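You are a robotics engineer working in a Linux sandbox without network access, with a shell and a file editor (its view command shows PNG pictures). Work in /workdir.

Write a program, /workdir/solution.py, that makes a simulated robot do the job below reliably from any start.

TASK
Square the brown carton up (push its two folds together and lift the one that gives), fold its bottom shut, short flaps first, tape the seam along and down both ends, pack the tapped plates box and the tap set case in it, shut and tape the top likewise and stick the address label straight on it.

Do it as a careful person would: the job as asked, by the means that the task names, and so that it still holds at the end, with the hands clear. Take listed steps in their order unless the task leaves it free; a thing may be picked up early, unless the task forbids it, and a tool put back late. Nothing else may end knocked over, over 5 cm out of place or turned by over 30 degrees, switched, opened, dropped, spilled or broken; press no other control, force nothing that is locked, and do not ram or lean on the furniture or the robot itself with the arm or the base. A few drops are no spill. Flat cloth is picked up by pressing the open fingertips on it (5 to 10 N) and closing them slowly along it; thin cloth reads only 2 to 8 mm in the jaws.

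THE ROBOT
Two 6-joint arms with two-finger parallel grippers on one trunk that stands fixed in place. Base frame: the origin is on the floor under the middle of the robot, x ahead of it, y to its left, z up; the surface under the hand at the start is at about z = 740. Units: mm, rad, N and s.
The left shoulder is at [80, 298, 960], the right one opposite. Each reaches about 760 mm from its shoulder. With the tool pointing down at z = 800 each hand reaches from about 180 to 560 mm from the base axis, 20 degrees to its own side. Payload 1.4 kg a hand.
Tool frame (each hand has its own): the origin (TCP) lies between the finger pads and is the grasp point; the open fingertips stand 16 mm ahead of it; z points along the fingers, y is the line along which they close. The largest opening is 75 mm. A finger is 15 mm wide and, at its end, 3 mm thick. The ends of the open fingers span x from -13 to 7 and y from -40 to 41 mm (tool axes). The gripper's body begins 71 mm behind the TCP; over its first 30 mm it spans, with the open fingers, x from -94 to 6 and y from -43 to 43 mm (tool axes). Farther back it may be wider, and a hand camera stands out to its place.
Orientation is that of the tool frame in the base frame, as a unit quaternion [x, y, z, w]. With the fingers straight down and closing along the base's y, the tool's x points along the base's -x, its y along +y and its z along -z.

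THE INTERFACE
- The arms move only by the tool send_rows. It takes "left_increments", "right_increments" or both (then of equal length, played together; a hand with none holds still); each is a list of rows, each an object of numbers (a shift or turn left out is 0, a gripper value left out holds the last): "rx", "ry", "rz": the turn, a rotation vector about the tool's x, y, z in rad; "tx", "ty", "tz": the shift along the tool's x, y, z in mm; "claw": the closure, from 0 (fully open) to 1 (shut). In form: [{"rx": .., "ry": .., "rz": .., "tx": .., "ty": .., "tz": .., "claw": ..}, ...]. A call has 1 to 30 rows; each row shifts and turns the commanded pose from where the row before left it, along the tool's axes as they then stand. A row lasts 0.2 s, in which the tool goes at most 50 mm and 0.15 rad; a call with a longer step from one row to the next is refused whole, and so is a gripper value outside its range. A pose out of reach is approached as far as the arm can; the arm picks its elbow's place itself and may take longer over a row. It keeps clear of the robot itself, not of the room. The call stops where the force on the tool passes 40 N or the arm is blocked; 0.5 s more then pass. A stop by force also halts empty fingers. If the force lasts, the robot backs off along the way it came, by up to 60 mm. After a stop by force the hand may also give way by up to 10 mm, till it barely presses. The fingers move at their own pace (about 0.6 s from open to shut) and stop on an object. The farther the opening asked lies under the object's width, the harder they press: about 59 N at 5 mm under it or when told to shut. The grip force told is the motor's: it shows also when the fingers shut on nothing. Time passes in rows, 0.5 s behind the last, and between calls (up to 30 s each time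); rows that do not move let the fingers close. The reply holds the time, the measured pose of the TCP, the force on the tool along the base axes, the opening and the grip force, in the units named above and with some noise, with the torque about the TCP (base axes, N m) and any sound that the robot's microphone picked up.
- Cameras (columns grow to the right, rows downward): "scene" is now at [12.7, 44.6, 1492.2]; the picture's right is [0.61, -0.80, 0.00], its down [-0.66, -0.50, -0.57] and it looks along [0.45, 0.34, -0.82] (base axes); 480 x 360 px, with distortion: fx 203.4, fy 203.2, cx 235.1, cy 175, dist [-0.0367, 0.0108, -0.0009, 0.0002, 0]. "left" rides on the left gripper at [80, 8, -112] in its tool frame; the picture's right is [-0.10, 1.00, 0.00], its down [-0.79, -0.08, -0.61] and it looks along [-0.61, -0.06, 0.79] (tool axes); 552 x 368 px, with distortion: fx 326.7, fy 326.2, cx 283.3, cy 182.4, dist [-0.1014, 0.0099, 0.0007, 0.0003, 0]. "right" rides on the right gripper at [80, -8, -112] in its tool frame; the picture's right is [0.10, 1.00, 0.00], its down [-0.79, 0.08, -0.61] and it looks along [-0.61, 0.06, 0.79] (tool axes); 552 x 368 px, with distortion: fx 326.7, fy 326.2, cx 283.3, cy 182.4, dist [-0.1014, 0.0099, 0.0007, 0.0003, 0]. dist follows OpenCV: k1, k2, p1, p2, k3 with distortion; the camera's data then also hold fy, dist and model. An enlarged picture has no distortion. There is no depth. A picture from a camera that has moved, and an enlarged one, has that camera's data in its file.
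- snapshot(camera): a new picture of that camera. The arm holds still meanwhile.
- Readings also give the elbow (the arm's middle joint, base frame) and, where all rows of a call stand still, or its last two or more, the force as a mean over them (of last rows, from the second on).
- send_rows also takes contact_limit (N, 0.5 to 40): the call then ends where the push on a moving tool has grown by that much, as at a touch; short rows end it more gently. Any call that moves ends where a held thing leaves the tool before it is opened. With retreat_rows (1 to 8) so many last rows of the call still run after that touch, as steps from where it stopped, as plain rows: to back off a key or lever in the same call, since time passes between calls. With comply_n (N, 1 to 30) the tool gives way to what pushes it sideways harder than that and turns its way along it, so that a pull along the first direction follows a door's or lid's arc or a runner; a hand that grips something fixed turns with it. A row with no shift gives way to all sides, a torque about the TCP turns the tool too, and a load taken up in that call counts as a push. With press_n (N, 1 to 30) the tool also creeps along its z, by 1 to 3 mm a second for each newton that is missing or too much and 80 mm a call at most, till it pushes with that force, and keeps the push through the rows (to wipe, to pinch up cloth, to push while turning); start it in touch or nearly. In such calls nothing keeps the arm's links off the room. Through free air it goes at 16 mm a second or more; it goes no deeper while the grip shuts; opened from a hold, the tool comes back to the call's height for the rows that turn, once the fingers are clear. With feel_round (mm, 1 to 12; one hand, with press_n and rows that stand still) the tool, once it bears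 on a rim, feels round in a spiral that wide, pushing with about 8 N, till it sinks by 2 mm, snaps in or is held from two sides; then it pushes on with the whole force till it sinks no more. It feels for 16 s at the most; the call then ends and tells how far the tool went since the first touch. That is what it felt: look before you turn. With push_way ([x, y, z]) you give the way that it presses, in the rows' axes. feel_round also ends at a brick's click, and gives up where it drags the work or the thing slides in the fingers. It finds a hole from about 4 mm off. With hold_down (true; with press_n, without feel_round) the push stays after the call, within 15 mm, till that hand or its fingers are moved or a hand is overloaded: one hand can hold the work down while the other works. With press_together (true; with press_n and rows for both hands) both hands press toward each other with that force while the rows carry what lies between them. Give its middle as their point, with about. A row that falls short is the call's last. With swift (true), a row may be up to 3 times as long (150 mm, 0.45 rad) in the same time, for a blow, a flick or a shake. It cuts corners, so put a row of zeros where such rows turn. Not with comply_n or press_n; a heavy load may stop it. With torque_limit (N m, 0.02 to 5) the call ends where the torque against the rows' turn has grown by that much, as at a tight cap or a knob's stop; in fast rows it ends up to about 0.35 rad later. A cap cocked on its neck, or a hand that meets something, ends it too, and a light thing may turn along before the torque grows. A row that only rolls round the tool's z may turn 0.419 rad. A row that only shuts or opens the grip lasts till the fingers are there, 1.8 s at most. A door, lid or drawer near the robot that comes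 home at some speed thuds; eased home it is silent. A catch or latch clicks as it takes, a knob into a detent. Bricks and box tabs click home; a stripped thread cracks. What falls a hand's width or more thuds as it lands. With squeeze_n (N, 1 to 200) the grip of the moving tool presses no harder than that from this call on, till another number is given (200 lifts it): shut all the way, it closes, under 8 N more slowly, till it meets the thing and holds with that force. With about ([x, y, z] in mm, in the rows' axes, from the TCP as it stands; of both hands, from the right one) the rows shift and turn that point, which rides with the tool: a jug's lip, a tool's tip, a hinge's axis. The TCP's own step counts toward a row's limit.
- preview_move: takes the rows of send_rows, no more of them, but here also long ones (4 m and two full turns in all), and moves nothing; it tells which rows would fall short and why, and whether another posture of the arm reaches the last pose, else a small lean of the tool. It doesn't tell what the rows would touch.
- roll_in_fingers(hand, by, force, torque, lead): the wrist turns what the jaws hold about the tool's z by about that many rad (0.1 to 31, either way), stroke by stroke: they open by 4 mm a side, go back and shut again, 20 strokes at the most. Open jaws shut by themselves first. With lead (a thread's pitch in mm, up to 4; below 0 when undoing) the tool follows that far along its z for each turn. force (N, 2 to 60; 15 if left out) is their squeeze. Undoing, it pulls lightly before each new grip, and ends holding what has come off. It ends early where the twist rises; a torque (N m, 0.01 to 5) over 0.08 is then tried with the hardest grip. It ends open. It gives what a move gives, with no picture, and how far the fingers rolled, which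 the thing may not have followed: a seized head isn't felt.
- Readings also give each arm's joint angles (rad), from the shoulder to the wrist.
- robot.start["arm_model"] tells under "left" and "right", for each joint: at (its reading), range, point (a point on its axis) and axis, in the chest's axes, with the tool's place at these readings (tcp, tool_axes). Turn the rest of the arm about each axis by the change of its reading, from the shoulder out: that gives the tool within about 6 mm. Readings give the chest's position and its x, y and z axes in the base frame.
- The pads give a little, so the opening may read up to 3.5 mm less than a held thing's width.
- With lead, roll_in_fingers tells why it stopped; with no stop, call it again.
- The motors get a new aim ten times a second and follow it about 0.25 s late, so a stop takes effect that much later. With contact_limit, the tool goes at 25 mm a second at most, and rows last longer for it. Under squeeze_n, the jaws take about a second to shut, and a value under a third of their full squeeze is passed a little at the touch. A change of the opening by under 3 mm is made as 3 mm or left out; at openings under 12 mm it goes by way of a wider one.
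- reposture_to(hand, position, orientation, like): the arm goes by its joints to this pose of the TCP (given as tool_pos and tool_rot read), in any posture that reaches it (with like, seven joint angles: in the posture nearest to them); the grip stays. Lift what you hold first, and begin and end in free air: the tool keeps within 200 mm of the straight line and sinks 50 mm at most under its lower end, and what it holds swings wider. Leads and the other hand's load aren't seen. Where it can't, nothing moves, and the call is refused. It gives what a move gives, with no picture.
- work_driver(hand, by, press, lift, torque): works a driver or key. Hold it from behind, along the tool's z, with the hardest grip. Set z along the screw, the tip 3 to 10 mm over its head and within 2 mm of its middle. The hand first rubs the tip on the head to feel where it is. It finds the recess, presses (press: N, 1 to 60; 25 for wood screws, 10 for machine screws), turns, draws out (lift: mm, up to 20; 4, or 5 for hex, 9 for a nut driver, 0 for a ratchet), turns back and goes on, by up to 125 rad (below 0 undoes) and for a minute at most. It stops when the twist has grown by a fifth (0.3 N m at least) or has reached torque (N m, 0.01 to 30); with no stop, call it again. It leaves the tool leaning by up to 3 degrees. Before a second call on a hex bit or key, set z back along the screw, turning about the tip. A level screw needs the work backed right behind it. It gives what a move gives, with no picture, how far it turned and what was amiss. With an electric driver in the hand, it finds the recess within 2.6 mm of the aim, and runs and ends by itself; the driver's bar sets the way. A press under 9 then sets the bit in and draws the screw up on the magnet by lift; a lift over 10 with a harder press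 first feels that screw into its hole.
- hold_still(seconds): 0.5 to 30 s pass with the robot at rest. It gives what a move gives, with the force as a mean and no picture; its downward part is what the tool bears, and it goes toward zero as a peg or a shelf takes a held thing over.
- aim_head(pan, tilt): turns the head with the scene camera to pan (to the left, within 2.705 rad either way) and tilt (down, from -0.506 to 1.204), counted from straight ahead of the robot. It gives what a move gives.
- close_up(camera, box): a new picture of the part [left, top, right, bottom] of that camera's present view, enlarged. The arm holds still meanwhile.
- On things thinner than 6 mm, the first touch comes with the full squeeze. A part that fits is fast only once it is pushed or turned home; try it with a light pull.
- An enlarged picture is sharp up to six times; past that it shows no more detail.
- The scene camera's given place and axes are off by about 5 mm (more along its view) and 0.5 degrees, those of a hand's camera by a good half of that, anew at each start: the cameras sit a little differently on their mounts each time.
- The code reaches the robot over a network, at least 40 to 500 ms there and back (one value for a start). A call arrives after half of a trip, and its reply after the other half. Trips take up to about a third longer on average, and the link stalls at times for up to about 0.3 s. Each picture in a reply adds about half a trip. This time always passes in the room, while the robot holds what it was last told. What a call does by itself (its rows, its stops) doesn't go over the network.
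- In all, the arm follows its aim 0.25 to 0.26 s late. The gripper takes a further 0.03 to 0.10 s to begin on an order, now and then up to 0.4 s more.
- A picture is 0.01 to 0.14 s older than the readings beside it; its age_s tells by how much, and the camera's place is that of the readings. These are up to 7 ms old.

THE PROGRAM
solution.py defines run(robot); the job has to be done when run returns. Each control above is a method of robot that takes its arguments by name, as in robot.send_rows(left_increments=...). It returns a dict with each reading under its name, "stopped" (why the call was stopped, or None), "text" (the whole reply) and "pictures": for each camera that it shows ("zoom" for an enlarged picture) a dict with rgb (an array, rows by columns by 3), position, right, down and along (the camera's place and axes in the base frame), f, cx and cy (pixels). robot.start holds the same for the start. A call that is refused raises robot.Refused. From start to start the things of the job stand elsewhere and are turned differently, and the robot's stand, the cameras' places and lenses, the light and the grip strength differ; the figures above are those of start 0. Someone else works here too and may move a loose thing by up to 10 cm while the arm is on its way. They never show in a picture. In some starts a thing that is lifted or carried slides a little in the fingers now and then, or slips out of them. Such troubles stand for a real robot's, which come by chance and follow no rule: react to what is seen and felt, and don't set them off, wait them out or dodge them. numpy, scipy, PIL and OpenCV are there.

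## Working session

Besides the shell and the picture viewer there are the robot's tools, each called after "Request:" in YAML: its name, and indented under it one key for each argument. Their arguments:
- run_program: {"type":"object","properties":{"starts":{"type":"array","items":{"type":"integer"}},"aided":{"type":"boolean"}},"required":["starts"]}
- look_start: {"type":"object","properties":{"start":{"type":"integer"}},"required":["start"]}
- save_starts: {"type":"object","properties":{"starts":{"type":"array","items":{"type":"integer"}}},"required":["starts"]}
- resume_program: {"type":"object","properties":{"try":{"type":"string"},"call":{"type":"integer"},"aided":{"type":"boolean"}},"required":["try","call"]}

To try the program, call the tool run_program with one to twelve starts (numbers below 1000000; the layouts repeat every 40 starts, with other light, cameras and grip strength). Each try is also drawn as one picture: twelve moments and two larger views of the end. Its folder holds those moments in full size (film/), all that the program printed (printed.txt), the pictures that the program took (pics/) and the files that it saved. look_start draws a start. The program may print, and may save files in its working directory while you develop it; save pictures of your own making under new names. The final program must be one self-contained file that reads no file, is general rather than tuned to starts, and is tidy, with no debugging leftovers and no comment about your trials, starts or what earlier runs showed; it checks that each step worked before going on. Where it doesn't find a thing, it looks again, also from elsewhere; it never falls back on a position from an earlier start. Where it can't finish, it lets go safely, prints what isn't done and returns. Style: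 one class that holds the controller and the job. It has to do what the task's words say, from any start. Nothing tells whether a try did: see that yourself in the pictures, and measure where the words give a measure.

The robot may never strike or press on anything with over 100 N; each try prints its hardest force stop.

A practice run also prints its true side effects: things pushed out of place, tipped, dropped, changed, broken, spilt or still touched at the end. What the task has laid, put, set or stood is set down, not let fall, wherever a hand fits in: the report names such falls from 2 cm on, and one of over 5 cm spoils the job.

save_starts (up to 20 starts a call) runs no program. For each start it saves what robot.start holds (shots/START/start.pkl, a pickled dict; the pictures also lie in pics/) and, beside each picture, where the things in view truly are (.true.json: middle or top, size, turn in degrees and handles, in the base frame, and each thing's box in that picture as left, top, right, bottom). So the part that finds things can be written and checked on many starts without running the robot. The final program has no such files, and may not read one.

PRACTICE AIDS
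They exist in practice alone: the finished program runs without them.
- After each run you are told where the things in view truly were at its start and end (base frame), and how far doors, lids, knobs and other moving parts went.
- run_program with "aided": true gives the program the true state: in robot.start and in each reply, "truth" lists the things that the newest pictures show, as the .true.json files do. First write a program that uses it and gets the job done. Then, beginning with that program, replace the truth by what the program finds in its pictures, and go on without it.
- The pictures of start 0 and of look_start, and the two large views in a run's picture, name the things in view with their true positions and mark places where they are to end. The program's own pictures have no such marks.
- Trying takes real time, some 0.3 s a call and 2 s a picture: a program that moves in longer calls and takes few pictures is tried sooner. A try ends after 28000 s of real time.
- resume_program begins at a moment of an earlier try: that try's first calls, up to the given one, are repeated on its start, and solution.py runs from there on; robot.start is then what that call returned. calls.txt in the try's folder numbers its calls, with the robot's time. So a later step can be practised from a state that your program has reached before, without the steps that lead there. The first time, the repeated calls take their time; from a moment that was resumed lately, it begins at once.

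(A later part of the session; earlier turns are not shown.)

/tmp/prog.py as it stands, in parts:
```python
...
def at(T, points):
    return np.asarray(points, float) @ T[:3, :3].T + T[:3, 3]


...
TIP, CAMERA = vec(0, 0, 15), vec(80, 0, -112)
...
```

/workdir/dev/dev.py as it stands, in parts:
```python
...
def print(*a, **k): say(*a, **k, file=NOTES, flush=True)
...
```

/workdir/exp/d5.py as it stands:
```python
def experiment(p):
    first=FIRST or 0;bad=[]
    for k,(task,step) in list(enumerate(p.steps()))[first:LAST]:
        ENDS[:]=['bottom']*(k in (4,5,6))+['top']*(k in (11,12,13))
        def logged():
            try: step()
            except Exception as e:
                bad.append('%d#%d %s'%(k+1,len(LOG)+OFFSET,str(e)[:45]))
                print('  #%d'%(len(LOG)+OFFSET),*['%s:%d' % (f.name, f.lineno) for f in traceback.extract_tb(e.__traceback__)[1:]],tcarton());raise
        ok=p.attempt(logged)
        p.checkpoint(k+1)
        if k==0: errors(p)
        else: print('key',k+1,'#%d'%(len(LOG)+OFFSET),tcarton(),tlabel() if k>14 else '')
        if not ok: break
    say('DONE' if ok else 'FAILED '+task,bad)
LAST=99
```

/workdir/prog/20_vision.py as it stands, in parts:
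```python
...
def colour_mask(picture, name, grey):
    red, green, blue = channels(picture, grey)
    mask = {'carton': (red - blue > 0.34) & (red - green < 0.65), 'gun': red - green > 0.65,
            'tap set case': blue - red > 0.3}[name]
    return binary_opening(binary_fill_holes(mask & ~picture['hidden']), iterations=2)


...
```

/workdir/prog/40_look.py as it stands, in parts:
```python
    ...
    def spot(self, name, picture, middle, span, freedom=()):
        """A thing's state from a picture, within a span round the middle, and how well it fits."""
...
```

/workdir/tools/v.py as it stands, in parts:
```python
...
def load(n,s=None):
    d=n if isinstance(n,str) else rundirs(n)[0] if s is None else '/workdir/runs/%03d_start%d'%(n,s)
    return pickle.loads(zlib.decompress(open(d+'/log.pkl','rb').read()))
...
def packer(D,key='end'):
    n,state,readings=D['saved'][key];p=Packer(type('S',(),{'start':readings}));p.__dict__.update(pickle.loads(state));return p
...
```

```bash
cd /workdir && sed -i "s/'tap set case': blue - red > 0.3}/'tap set case': blue - red > 0.22}/" prog/20_vision.py; cat > /tmp/a.py <<'E'
exec(open('/workdir/tools/v.py').read())
for r,s in ((70,1),(64,1),(55,0),(50,0),(48,0),(60,3)):
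    G=load(r,s)['log']
    for i,l in enumerate(G):
        if 'out of reach' in l.get('text',''):
            t=[x for x in l['text'].split('\n') if 'out of reach' in x][0];h=t.split()[0];e=lambda l:at(l['aim'][h],TIP)-at(l['tool'][h],TIP)
            print(r,h,t[60:130],l['stopped'],e(G[i-1]),e(l),[e(m) for m in G[i+1:] if m['who'][-1]=='travel'][-1:]);break
for r,s in ((77,7),(77,2),(77,6),(74,4),(74,5),(77,3)):
    D=load(r,s);p=packer(D);o=[]
    for q in [q for q in D['pics'] if q.get('spots') and q['spots'][0][0]=='tap set case' and q['spots'][0][4][0]<30][2:9]:
        name,st,fit,mid,span,fr=q['spots'][0];p.things=q['things'];o.append('%.2f'%(p.spot(name,q,mid,span,fr)[1]))
    print(s,*o)
E
python3 /tmp/a.py; ./build exp/d5.py
```

```text
70 right ow 21 (row 21: joint 4 at its end (1 is at the shoulder); short by 29. None [ 5.3 -5.8 13.7] [-107.5  154.3  -90.8] [array([-2.2, -2.4, -1.3])]
64 right ow 9 (row 9: joint 6 at its end (1 is at the shoulder); short by 39.0  None [-1.2 -1.1 -0.6] [-304.   177.  -129.2] [array([ 3.9, -0.1,  1.6])]
55 right ow 7 (row 7: joint 6 at its end (1 is at the shoulder); short by 15.0  None [-0.3 -1.  -0.7] [ 65.8  48.3 249.2] [array([-1.1, -0.9, -0.2])]
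50 left w 2 (row 2: the arm would meet the other arm; short by 4.0 mm and 0.0  None [ 1.   0.1 -0.3] [16.4 -7.6 -0.9] [array([-3.1, -0.4,  1.2])]
48 left w 1 (row 1: joint 6 at its end (1 is at the shoulder); short by 12.0 m None [-1.6  0.5  3.5] [-160.1   92.6 -245.6] [array([ 0.6, -4.7,  1.1])]
60 right ow 5 (row 5: joint 6 at its end (1 is at the shoulder); short by 9.0 m None [-11.6 -21.3 -17. ] [ 28.3 -48.7 -21.4] [array([-1.9, -4.3, -2. ])]
7 0.97 0.97 0.97 0.97 0.98 0.97 0.98
2 0.98 0.99 0.99 0.99 0.99 0.97 0.97
6 0.97 0.97 0.97 0.97 0.99 0.96 0.96
4 0.98 0.98 0.98 0.99 0.97 0.97 0.97
5 0.97 0.97 0.97 0.97 0.97 0.96 0.96
3 0.98 0.98 0.97 0.98 0.96 0.96
```

```bash
cd /workdir && wc -l prog/* solution.py && cat build && cat exp/d5.py
```

```text
   353 prog/10_geometry.py
   170 prog/15_poses.py
   279 prog/20_vision.py
   180 prog/30_motion.py
   157 prog/40_look.py
    66 prog/50_handling.py
   265 prog/60_carton.py
    95 prog/70_tape.py
    27 prog/80_pack.py
    49 prog/85_label.py
    65 prog/90_job.py
  1865 solution.py
  3571 total
#!/usr/bin/env python3
"""build [final] | [-r RUN[_startS] KEY] exp files"""
import sys,glob,pickle,zlib,base64,os,py_compile
os.chdir('/workdir');a=sys.argv[1:]
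s=''.join(open(f).read() for f in sorted(glob.glob('prog/*.py')))
open('/tmp/prog.py','w').write(s)
if a!=['final']:
    res,off,key=None,0,None
    if a and a[0]=='-r':
        d=glob.glob('runs/%s*'%a[1])[0] if '_' not in a[1] else 'runs/'+a[1]
        D=pickle.loads(zlib.decompress(open(glob.glob(d+'/**/log.pkl',recursive=True)[0],'rb').read()))
        key=int(a[2]) if a[2].isdigit() else a[2]
        off,state,readings=D['saved'][key];res=base64.b64encode(zlib.compress(pickle.dumps((state,readings)))).decode()
        print('resume',os.path.basename(d),off);a=a[3:]
    s+='\n\nRESUME, OFFSET, FIRST = %r, %d, %r\n'%(res,off,key)+open('dev/dev.py').read()+''.join(open(f).read() for f in a)
open('solution.py','w').write(s);py_compile.compile('solution.py',doraise=True)
def experiment(p):
    first=FIRST or 0;bad=[]
    for k,(task,step) in list(enumerate(p.steps()))[first:LAST]:
        ENDS[:]=['bottom']*(k in (4,5,6))+['top']*(k in (11,12,13))
        def logged():
            try: step()
            except Exception as e:
                bad.append('%d#%d %s'%(k+1,len(LOG)+OFFSET,str(e)[:45]))
                print('  #%d'%(len(LOG)+OFFSET),*['%s:%d' % (f.name, f.lineno) for f in traceback.extract_tb(e.__traceback__)[1:]],tcarton());raise
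        ok=p.attempt(logged)
        p.checkpoint(k+1)
        if k==0: errors(p)
        else: print('key',k+1,'#%d'%(len(LOG)+OFFSET),tcarton(),tlabel() if k>14 else '')
        if not ok: break
    say('DONE' if ok else 'FAILED '+task,bad)
LAST=99
```

Request:
run_program:
  starts: [3,7,8,9]
  aided: true

```text
start 3: the program ran to its end; ended at 1455 s after 576 calls; force stops 0; side effects: none; picture: runs/078_start3/film.png
truly, at the start (base frame, mm): brown carton middle [389.0, -120.0, 742.0], turned -83.0 degrees; tapped plates box middle [368.0, 230.0, 762.0], turned 86.0 degrees; brown carton inside top [349.0, -125.0, 813.0], turned -83.0 degrees; tap set case middle [467.0, 98.0, 754.0], turned -8.0 degrees; address label middle [495.0, 268.0, 815.0], turned -94.0 degrees; knurled thumb nut middle [213.0, 508.0, 773.0], turned 0.0 degrees; thick washer middle [213.0, 451.0, 774.0], turned 0.0 degrees; brown carton left bottom flap middle [308.0, -100.0, 748.0], turned to 0.0 degrees (shut 90.0, open 0.0); brown carton front bottom flap middle [308.0, -130.0, 742.0], turned to 0.0 degrees (shut 90.0, open 0.0); jig parts board middle [183.0, 565.0, 759.0], turned 0.0 degrees; brown carton left wall middle [385.0, -90.0, 748.0], turned to 2.0 degrees (shut 90.0, open 0.0); brown carton left top flap middle [462.0, -81.0, 748.0], turned to 0.0 degrees (shut 90.0, open 0.0); brown carton back bottom flap middle [325.0, -269.0, 751.0], turned to 0.0 degrees (shut 90.0, open 0.0); brown carton front top flap middle [469.0, -110.0, 742.0], turned to 0.0 degrees (shut 90.0, open 0.0); brown carton back wall middle [406.0, -259.0, 751.0], turned to 178.0 degrees (shut 90.0, open 0.0); brown carton back top flap middle [486.0, -249.0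, 751.0], turned to 0.0 degrees (shut 90.0, open 0.0)
truly, at the end (base frame, mm): brown carton middle [443.0, 20.0, 787.0], turned -37.0 degrees; tapped plates box middle [364.0, -51.0, 769.0], turned 145.0 degrees; address label middle [419.0, -17.0, 836.0], turned -126.0 degrees
truly, parts that move: brown carton left bottom flap turns from 90 (shut) to 0 (open) degrees: 0 at the start, -1.2 to 100.6 on the way, 89.7 at the end; brown carton front bottom flap turns from 90 (shut) to 0 (open) degrees: 0 at the start, 0 to 90.4 on the way, 90 at the end; brown carton left wall turns from 90 (shut) to 0 (open) degrees: 2 at the start, 2 to 135 on the way, 89 at the end; brown carton left top flap turns from 90 (shut) to 0 (open) degrees: 0 at the start, -0.5 to 97.6 on the way, 90 at the end; brown carton back bottom flap turns from 90 (shut) to 0 (open) degrees: 0 at the start, 0 to 90.4 on the way, 90 at the end; brown carton front top flap turns from 90 (shut) to 0 (open) degrees: 0 at the start, -0.6 to 90.4 on the way, 90.3 at the end; brown carton back wall turns from 90 (shut) to 0 (open) degrees: 178 at the start, 45 to 178 on the way, 91 at the end; brown carton back top flap turns from 90 (shut) to 0 (open) degrees: 0 at the start, -1 to 90.4 on the way, 90.3 at the end
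DONE []

start 7: the program ran to its end; ended at 1171 s after 582 calls; force stops 0; side effects: none; picture: runs/078_start7/film.png
truly, at the start (base frame, mm): brown carton middle [401.0, -75.0, 742.0], turned -66.0 degrees; tapped plates box middle [383.0, 286.0, 762.0], turned -43.0 degrees; brown carton inside top [365.0, -91.0, 813.0], turned -66.0 degrees; tap set case middle [412.0, 140.0, 754.0], turned 93.0 degrees; address label middle [622.0, 166.0, 815.0], turned -92.0 degrees; brown carton left bottom flap middle [318.0, -79.0, 748.0], turned to 0.0 degrees (shut 90.0, open 0.0); brown carton front bottom flap middle [327.0, -108.0, 742.0], turned to 0.0 degrees (shut 90.0, open 0.0); brown carton left wall middle [389.0, -47.0, 748.0], turned to 2.0 degrees (shut 90.0, open 0.0); brown carton left top flap middle [459.0, -15.0, 748.0], turned to 0.0 degrees (shut 90.0, open 0.0); brown carton back bottom flap middle [384.0, -236.0, 751.0], turned to 0.0 degrees (shut 90.0, open 0.0); brown carton front top flap middle [475.0, -41.0, 742.0], turned to 0.0 degrees (shut 90.0, open 0.0); brown carton back wall middle [458.0, -202.0, 751.0], turned to 178.0 degrees (shut 90.0, open 0.0); thick washer middle [213.0, 451.0, 774.0], turned 0.0 degrees; brown carton back top flap middle [533.0, -169.0, 751.0], turned to 0.0 degrees (shut 90.0, open 0.0); label feeder middle [648.0, 165.0, 777.0], turned -92.0 degrees; jig parts board middle [183.0, 565.0, 759.0], turned 0.0 degrees
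truly, at the end (base frame, mm): brown carton middle [450.0, 25.0, 787.0], turned -35.0 degrees; tapped plates box middle [374.0, -46.0, 769.0], turned -36.0 degrees; address label middle [424.0, -12.0, 835.0], turned -124.0 degrees
truly, parts that move: brown carton left bottom flap turns from 90 (shut) to 0 (open) degrees: 0 at the start, -1.1 to 100.1 on the way, 89.7 at the end; brown carton front bottom flap turns from 90 (shut) to 0 (open) degrees: 0 at the start, 0 to 90.3 on the way, 90 at the end; brown carton left wall turns from 90 (shut) to 0 (open) degrees: 2 at the start, 2 to 135 on the way, 88.3 at the end; brown carton left top flap turns from 90 (shut) to 0 (open) degrees: 0 at the start, 0 to 98.1 on the way, 90 at the end; brown carton back bottom flap turns from 90 (shut) to 0 (open) degrees: 0 at the start, 0 to 90.4 on the way, 90 at the end; brown carton front top flap turns from 90 (shut) to 0 (open) degrees: 0 at the start, -0.3 to 90.4 on the way, 90.3 at the end; brown carton back wall turns from 90 (shut) to 0 (open) degrees: 178 at the start, 45 to 178 on the way, 91.7 at the end; brown carton back top flap turns from 90 (shut) to 0 (open) degrees: 0 at the start, -0.4 to 90.4 on the way, 90.3 at the end
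DONE []

start 8: the program ran to its end; ended at 1406 s after 692 calls; force stops 0; side effects: none; picture: runs/078_start8/film.png
truly, at the start (base frame, mm): brown carton middle [465.0, -12.0, 742.0], turned -78.0 degrees; tapped plates box middle [410.0, 183.0, 762.0], turned -92.0 degrees; brown carton inside top [426.0, -20.0, 813.0], turned -78.0 degrees; tap set case middle [519.0, 269.0, 754.0], turned 76.0 degrees; address label middle [623.0, 200.0, 815.0], turned -76.0 degrees; brown carton front bottom flap middle [385.0, -29.0, 742.0], turned to 0.0 degrees (shut 90.0, open 0.0); brown carton left bottom flap middle [383.0, 1.0, 748.0], turned to 0.0 degrees (shut 90.0, open 0.0); brown carton back bottom flap middle [414.0, -166.0, 751.0], turned to 0.0 degrees (shut 90.0, open 0.0); thick washer middle [213.0, 451.0, 774.0], turned 0.0 degrees; brown carton left wall middle [459.0, 17.0, 748.0], turned to 2.0 degrees (shut 90.0, open 0.0); brown carton left top flap middle [534.0, 33.0, 748.0], turned to 0.0 degrees (shut 90.0, open 0.0); brown carton back wall middle [494.0, -149.0, 751.0], turned to 178.0 degrees (shut 90.0, open 0.0); label feeder middle [648.0, 206.0, 777.0], turned -76.0 degrees; brown carton front top flap middle [544.0, 5.0, 742.0], turned to 0.0 degrees (shut 90.0, open 0.0); brown carton back top flap middle [573.0, -132.0, 751.0], turned to 0.0 degrees (shut 90.0, open 0.0); jig parts board middle [183.0, 565.0, 759.0], turned 0.0 degrees
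truly, at the end (base frame, mm): brown carton middle [452.0, 23.0, 787.0], turned -35.0 degrees; tapped plates box middle [379.0, -50.0, 769.0], turned -34.0 degrees; address label middle [426.0, -14.0, 835.0], turned -124.0 degrees
truly, parts that move: brown carton front bottom flap turns from 90 (shut) to 0 (open) degrees: 0 at the start, 0 to 90.4 on the way, 90 at the end; brown carton left bottom flap turns from 90 (shut) to 0 (open) degrees: 0 at the start, -1.3 to 101.2 on the way, 89.6 at the end; brown carton back bottom flap turns from 90 (shut) to 0 (open) degrees: 0 at the start, 0 to 90.4 on the way, 90 at the end; brown carton left wall turns from 90 (shut) to 0 (open) degrees: 2 at the start, 2 to 135 on the way, 87.6 at the end; brown carton left top flap turns from 90 (shut) to 0 (open) degrees: 0 at the start, -0.6 to 97.4 on the way, 90 at the end; brown carton back wall turns from 90 (shut) to 0 (open) degrees: 178 at the start, 45 to 178 on the way, 92.4 at the end; brown carton front top flap turns from 90 (shut) to 0 (open) degrees: 0 at the start, -1.8 to 90.4 on the way, 90.3 at the end; brown carton back top flap turns from 90 (shut) to 0 (open) degrees: 0 at the start, -2.7 to 90.4 on the way, 90.3 at the end
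DONE ['2#163 stopped in row 3 (left hand): the held thing ', '2#186 stopped in row 5 (left hand): the held thing ', '11#469 stopped in row 2 (left hand): the held thing ']

start 9: the program ran to its end; ended at 1448 s after 627 calls; force stops 0; side effects: none; picture: runs/078_start9/film.png
truly, at the start (base frame, mm): brown carton middle [415.0, -1.0, 742.0], turned -78.0 degrees; tapped plates box middle [341.0, 169.0, 762.0], turned -154.0 degrees; brown carton inside top [376.0, -9.0, 813.0], turned -78.0 degrees; tap set case middle [483.0, 289.0, 754.0], turned 62.0 degrees; address label middle [600.0, 253.0, 815.0], turned -74.0 degrees; brown carton front bottom flap middle [335.0, -18.0, 742.0], turned to 0.0 degrees (shut 90.0, open 0.0); brown carton back bottom flap middle [365.0, -155.0, 751.0], turned to 0.0 degrees (shut 90.0, open 0.0); brown carton left bottom flap middle [333.0, 12.0, 748.0], turned to 0.0 degrees (shut 90.0, open 0.0); brown carton back wall middle [445.0, -138.0, 751.0], turned to 178.0 degrees (shut 90.0, open 0.0); brown carton left wall middle [408.0, 29.0, 748.0], turned to 2.0 degrees (shut 90.0, open 0.0); brown carton left top flap middle [484.0, 45.0, 748.0], turned to 0.0 degrees (shut 90.0, open 0.0); brown carton front top flap middle [494.0, 16.0, 742.0], turned to 0.0 degrees (shut 90.0, open 0.0); brown carton back top flap middle [524.0, -120.0, 751.0], turned to 0.0 degrees (shut 90.0, open 0.0); label feeder middle [625.0, 261.0, 777.0], turned -74.0 degrees; leaflet middle [685.0, -57.0, 873.0], turned -92.0 degrees; red tape gun middle [441.0, -381.0, 769.0], turned 8.0 degrees
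truly, at the end (base frame, mm): brown carton middle [438.0, 22.0, 787.0], turned -36.0 degrees; tapped plates box middle [361.0, -51.0, 769.0], turned 146.0 degrees; address label middle [411.0, -14.0, 835.0], turned -125.0 degrees
truly, parts that move: brown carton front bottom flap turns from 90 (shut) to 0 (open) degrees: 0 at the start, 0 to 90.4 on the way, 90 at the end; brown carton back bottom flap turns from 90 (shut) to 0 (open) degrees: 0 at the start, -1.4 to 90.4 on the way, 90 at the end; brown carton left bottom flap turns from 90 (shut) to 0 (open) degrees: 0 at the start, -1.1 to 100.9 on the way, 89.7 at the end; brown carton back wall turns from 90 (shut) to 0 (open) degrees: 178 at the start, 45 to 178 on the way, 91.8 at the end; brown carton left wall turns from 90 (shut) to 0 (open) degrees: 2 at the start, 2 to 135 on the way, 88.2 at the end; brown carton left top flap turns from 90 (shut) to 0 (open) degrees: 0 at the start, -0.7 to 96.9 on the way, 90 at the end; brown carton front top flap turns from 90 (shut) to 0 (open) degrees: 0 at the start, -0.8 to 90.4 on the way, 90.3 at the end; brown carton back top flap turns from 90 (shut) to 0 (open) degrees: 0 at the start, -1.8 to 90.5 on the way, 90.3 at the end
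DONE []
```

View /workdir/runs/078_start8/film.png

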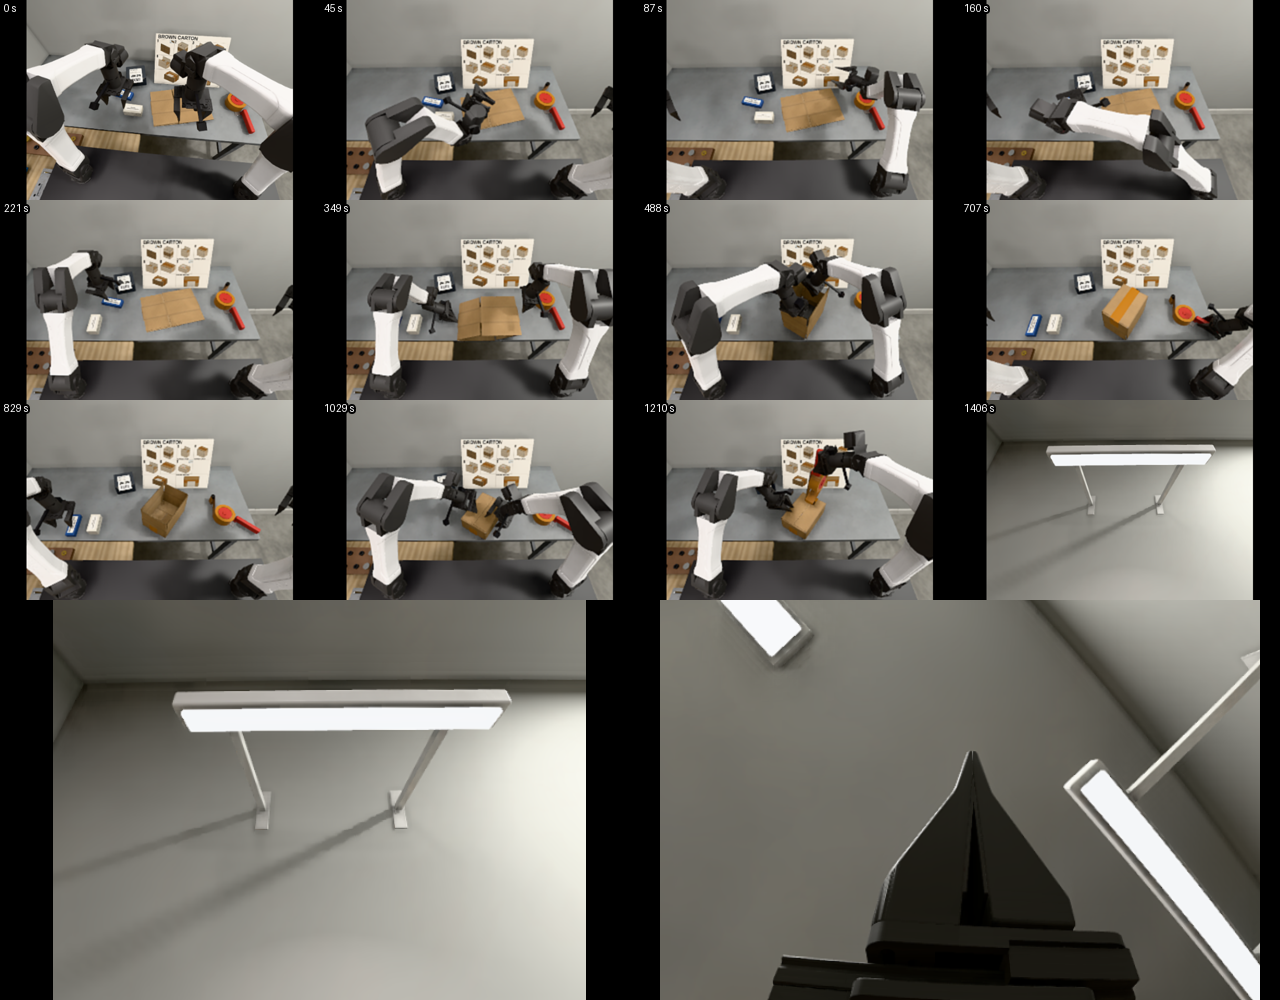

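```bash
cd /workdir && cat runs/078_start8/notes.txt 2>/dev/null || find runs/078_start8 -name notes.txt | xargs cat
```

```text
label [-6.5 -0.2 -0.4] gun [-9.1  3.7  1.8] carton [-7.7  0.8 -0.3] tap se [-6.7 -0.8  0.2] tapped [-6.7  0.3 -0.3] 
  #163 ['park', 'pick', 'move'] stopped in row 3 (left hand): the held thing left the tool; the commanded pose is now the measured one []
  #163 square:1271 make_room:1237 park:1203 pick:1162 move:881 play:869 [479.5 -80.5 746.5] yaw 12 tilt 0 wall [2.0] 
Trouble: stopped in row 3 (left hand): the held thing left the tool; the commanded pose is now the measured one
  #186 ['park', 'put', 'travel'] stopped in row 5 (left hand): the held thing left the tool; the commanded pose is now the measured one []
  #186 square:1271 make_room:1237 park:1205 put:1183 travel:974 play:869 [479.5 -80.5 746.5] yaw 12 tilt 0 wall [2.0]  STALE
Trouble: stopped in row 5 (left hand): the held thing left the tool; the commanded pose is now the measured one
key 2 #264 [398.   13.5 813.5] yaw -1 tilt 0 wall [89.9]  STALE 
key 3 #275 [397.5  14.5 856. ] yaw -2 tilt 90 wall [89.6]  
key 4 #285 [414.5 -36.5 856. ] yaw 57 tilt 90 wall []  STALE 
key 5 #307 [412. -35. 856.] yaw 58 tilt 90 wall [89.6] [0, 0, 0, 94] 
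key 6 #344 [411.5 -40.  856. ] yaw 58 tilt 90 wall [87.6] [50, 53, 88, 94] 
  there? gun right True [-2.6 -4.8 -1.6] 0.98 pic 132
  there? gun right True [ 3.4  4.7 -0.5] 0.93 pic 133
key 7 #405 [411. -41. 856.] yaw 58 tilt 90 wall [87.6] [90, 90, 90, 94] 
key 8 #438 [408.   -0.5 787. ] yaw 0 tilt 90 wall []  STALE 
key 9 #448 [420. -39. 787.] yaw 55 tilt 90 wall []  STALE 
key 10 #463 [419.  -38.5 787. ] yaw 55 tilt 90 wall []  STALE 
  #469 ['pack', 'pick', 'move'] stopped in row 2 (left hand): the held thing left the tool; the commanded pose is now the measured one []
  #469 <lambda>:1690 pack:1582 pick:1162 move:881 play:869 [419.  -38.5 787. ] yaw 55 tilt 90 wall [87.5]  STALE
Trouble: stopped in row 2 (left hand): the held thing left the tool; the commanded pose is now the measured one
key 11 #494 [420.5 -36.5 787. ] yaw 55 tilt 90 wall []  STALE 
key 12 #514 [411.  -35.5 787. ] yaw 55 tilt 90 wall [87.6] [1, 0, 0, 95] 
key 13 #550 [411.  -36.5 787. ] yaw 55 tilt 90 wall [87.6] [51, 52, 88, 95] 
key 14 #641 [412.  -37.5 787. ] yaw 55 tilt 90 wall [87.6] [90, 90, 90, 95] 
  there? gun right False [19.9 19.  -0.8] 0.97 pic 176
key 15 #655 [412.  -37.5 787. ] yaw 55 tilt 90 wall [87.6]  
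key 16 #671 [413. -38. 787.] yaw 55 tilt 90 wall [87.6]  [426.0, -14.0, 835.0] yaw -124.0 tilt 0 z [834.0, 835.0]
key 17 #687 [413.  -37.5 787. ] yaw 55 tilt 90 wall []  STALE [426.0, -14.0, 835.0] yaw -124.0 tilt 0 z [834.0, 835.0]
calls 692 pics 189 cpu 79
```

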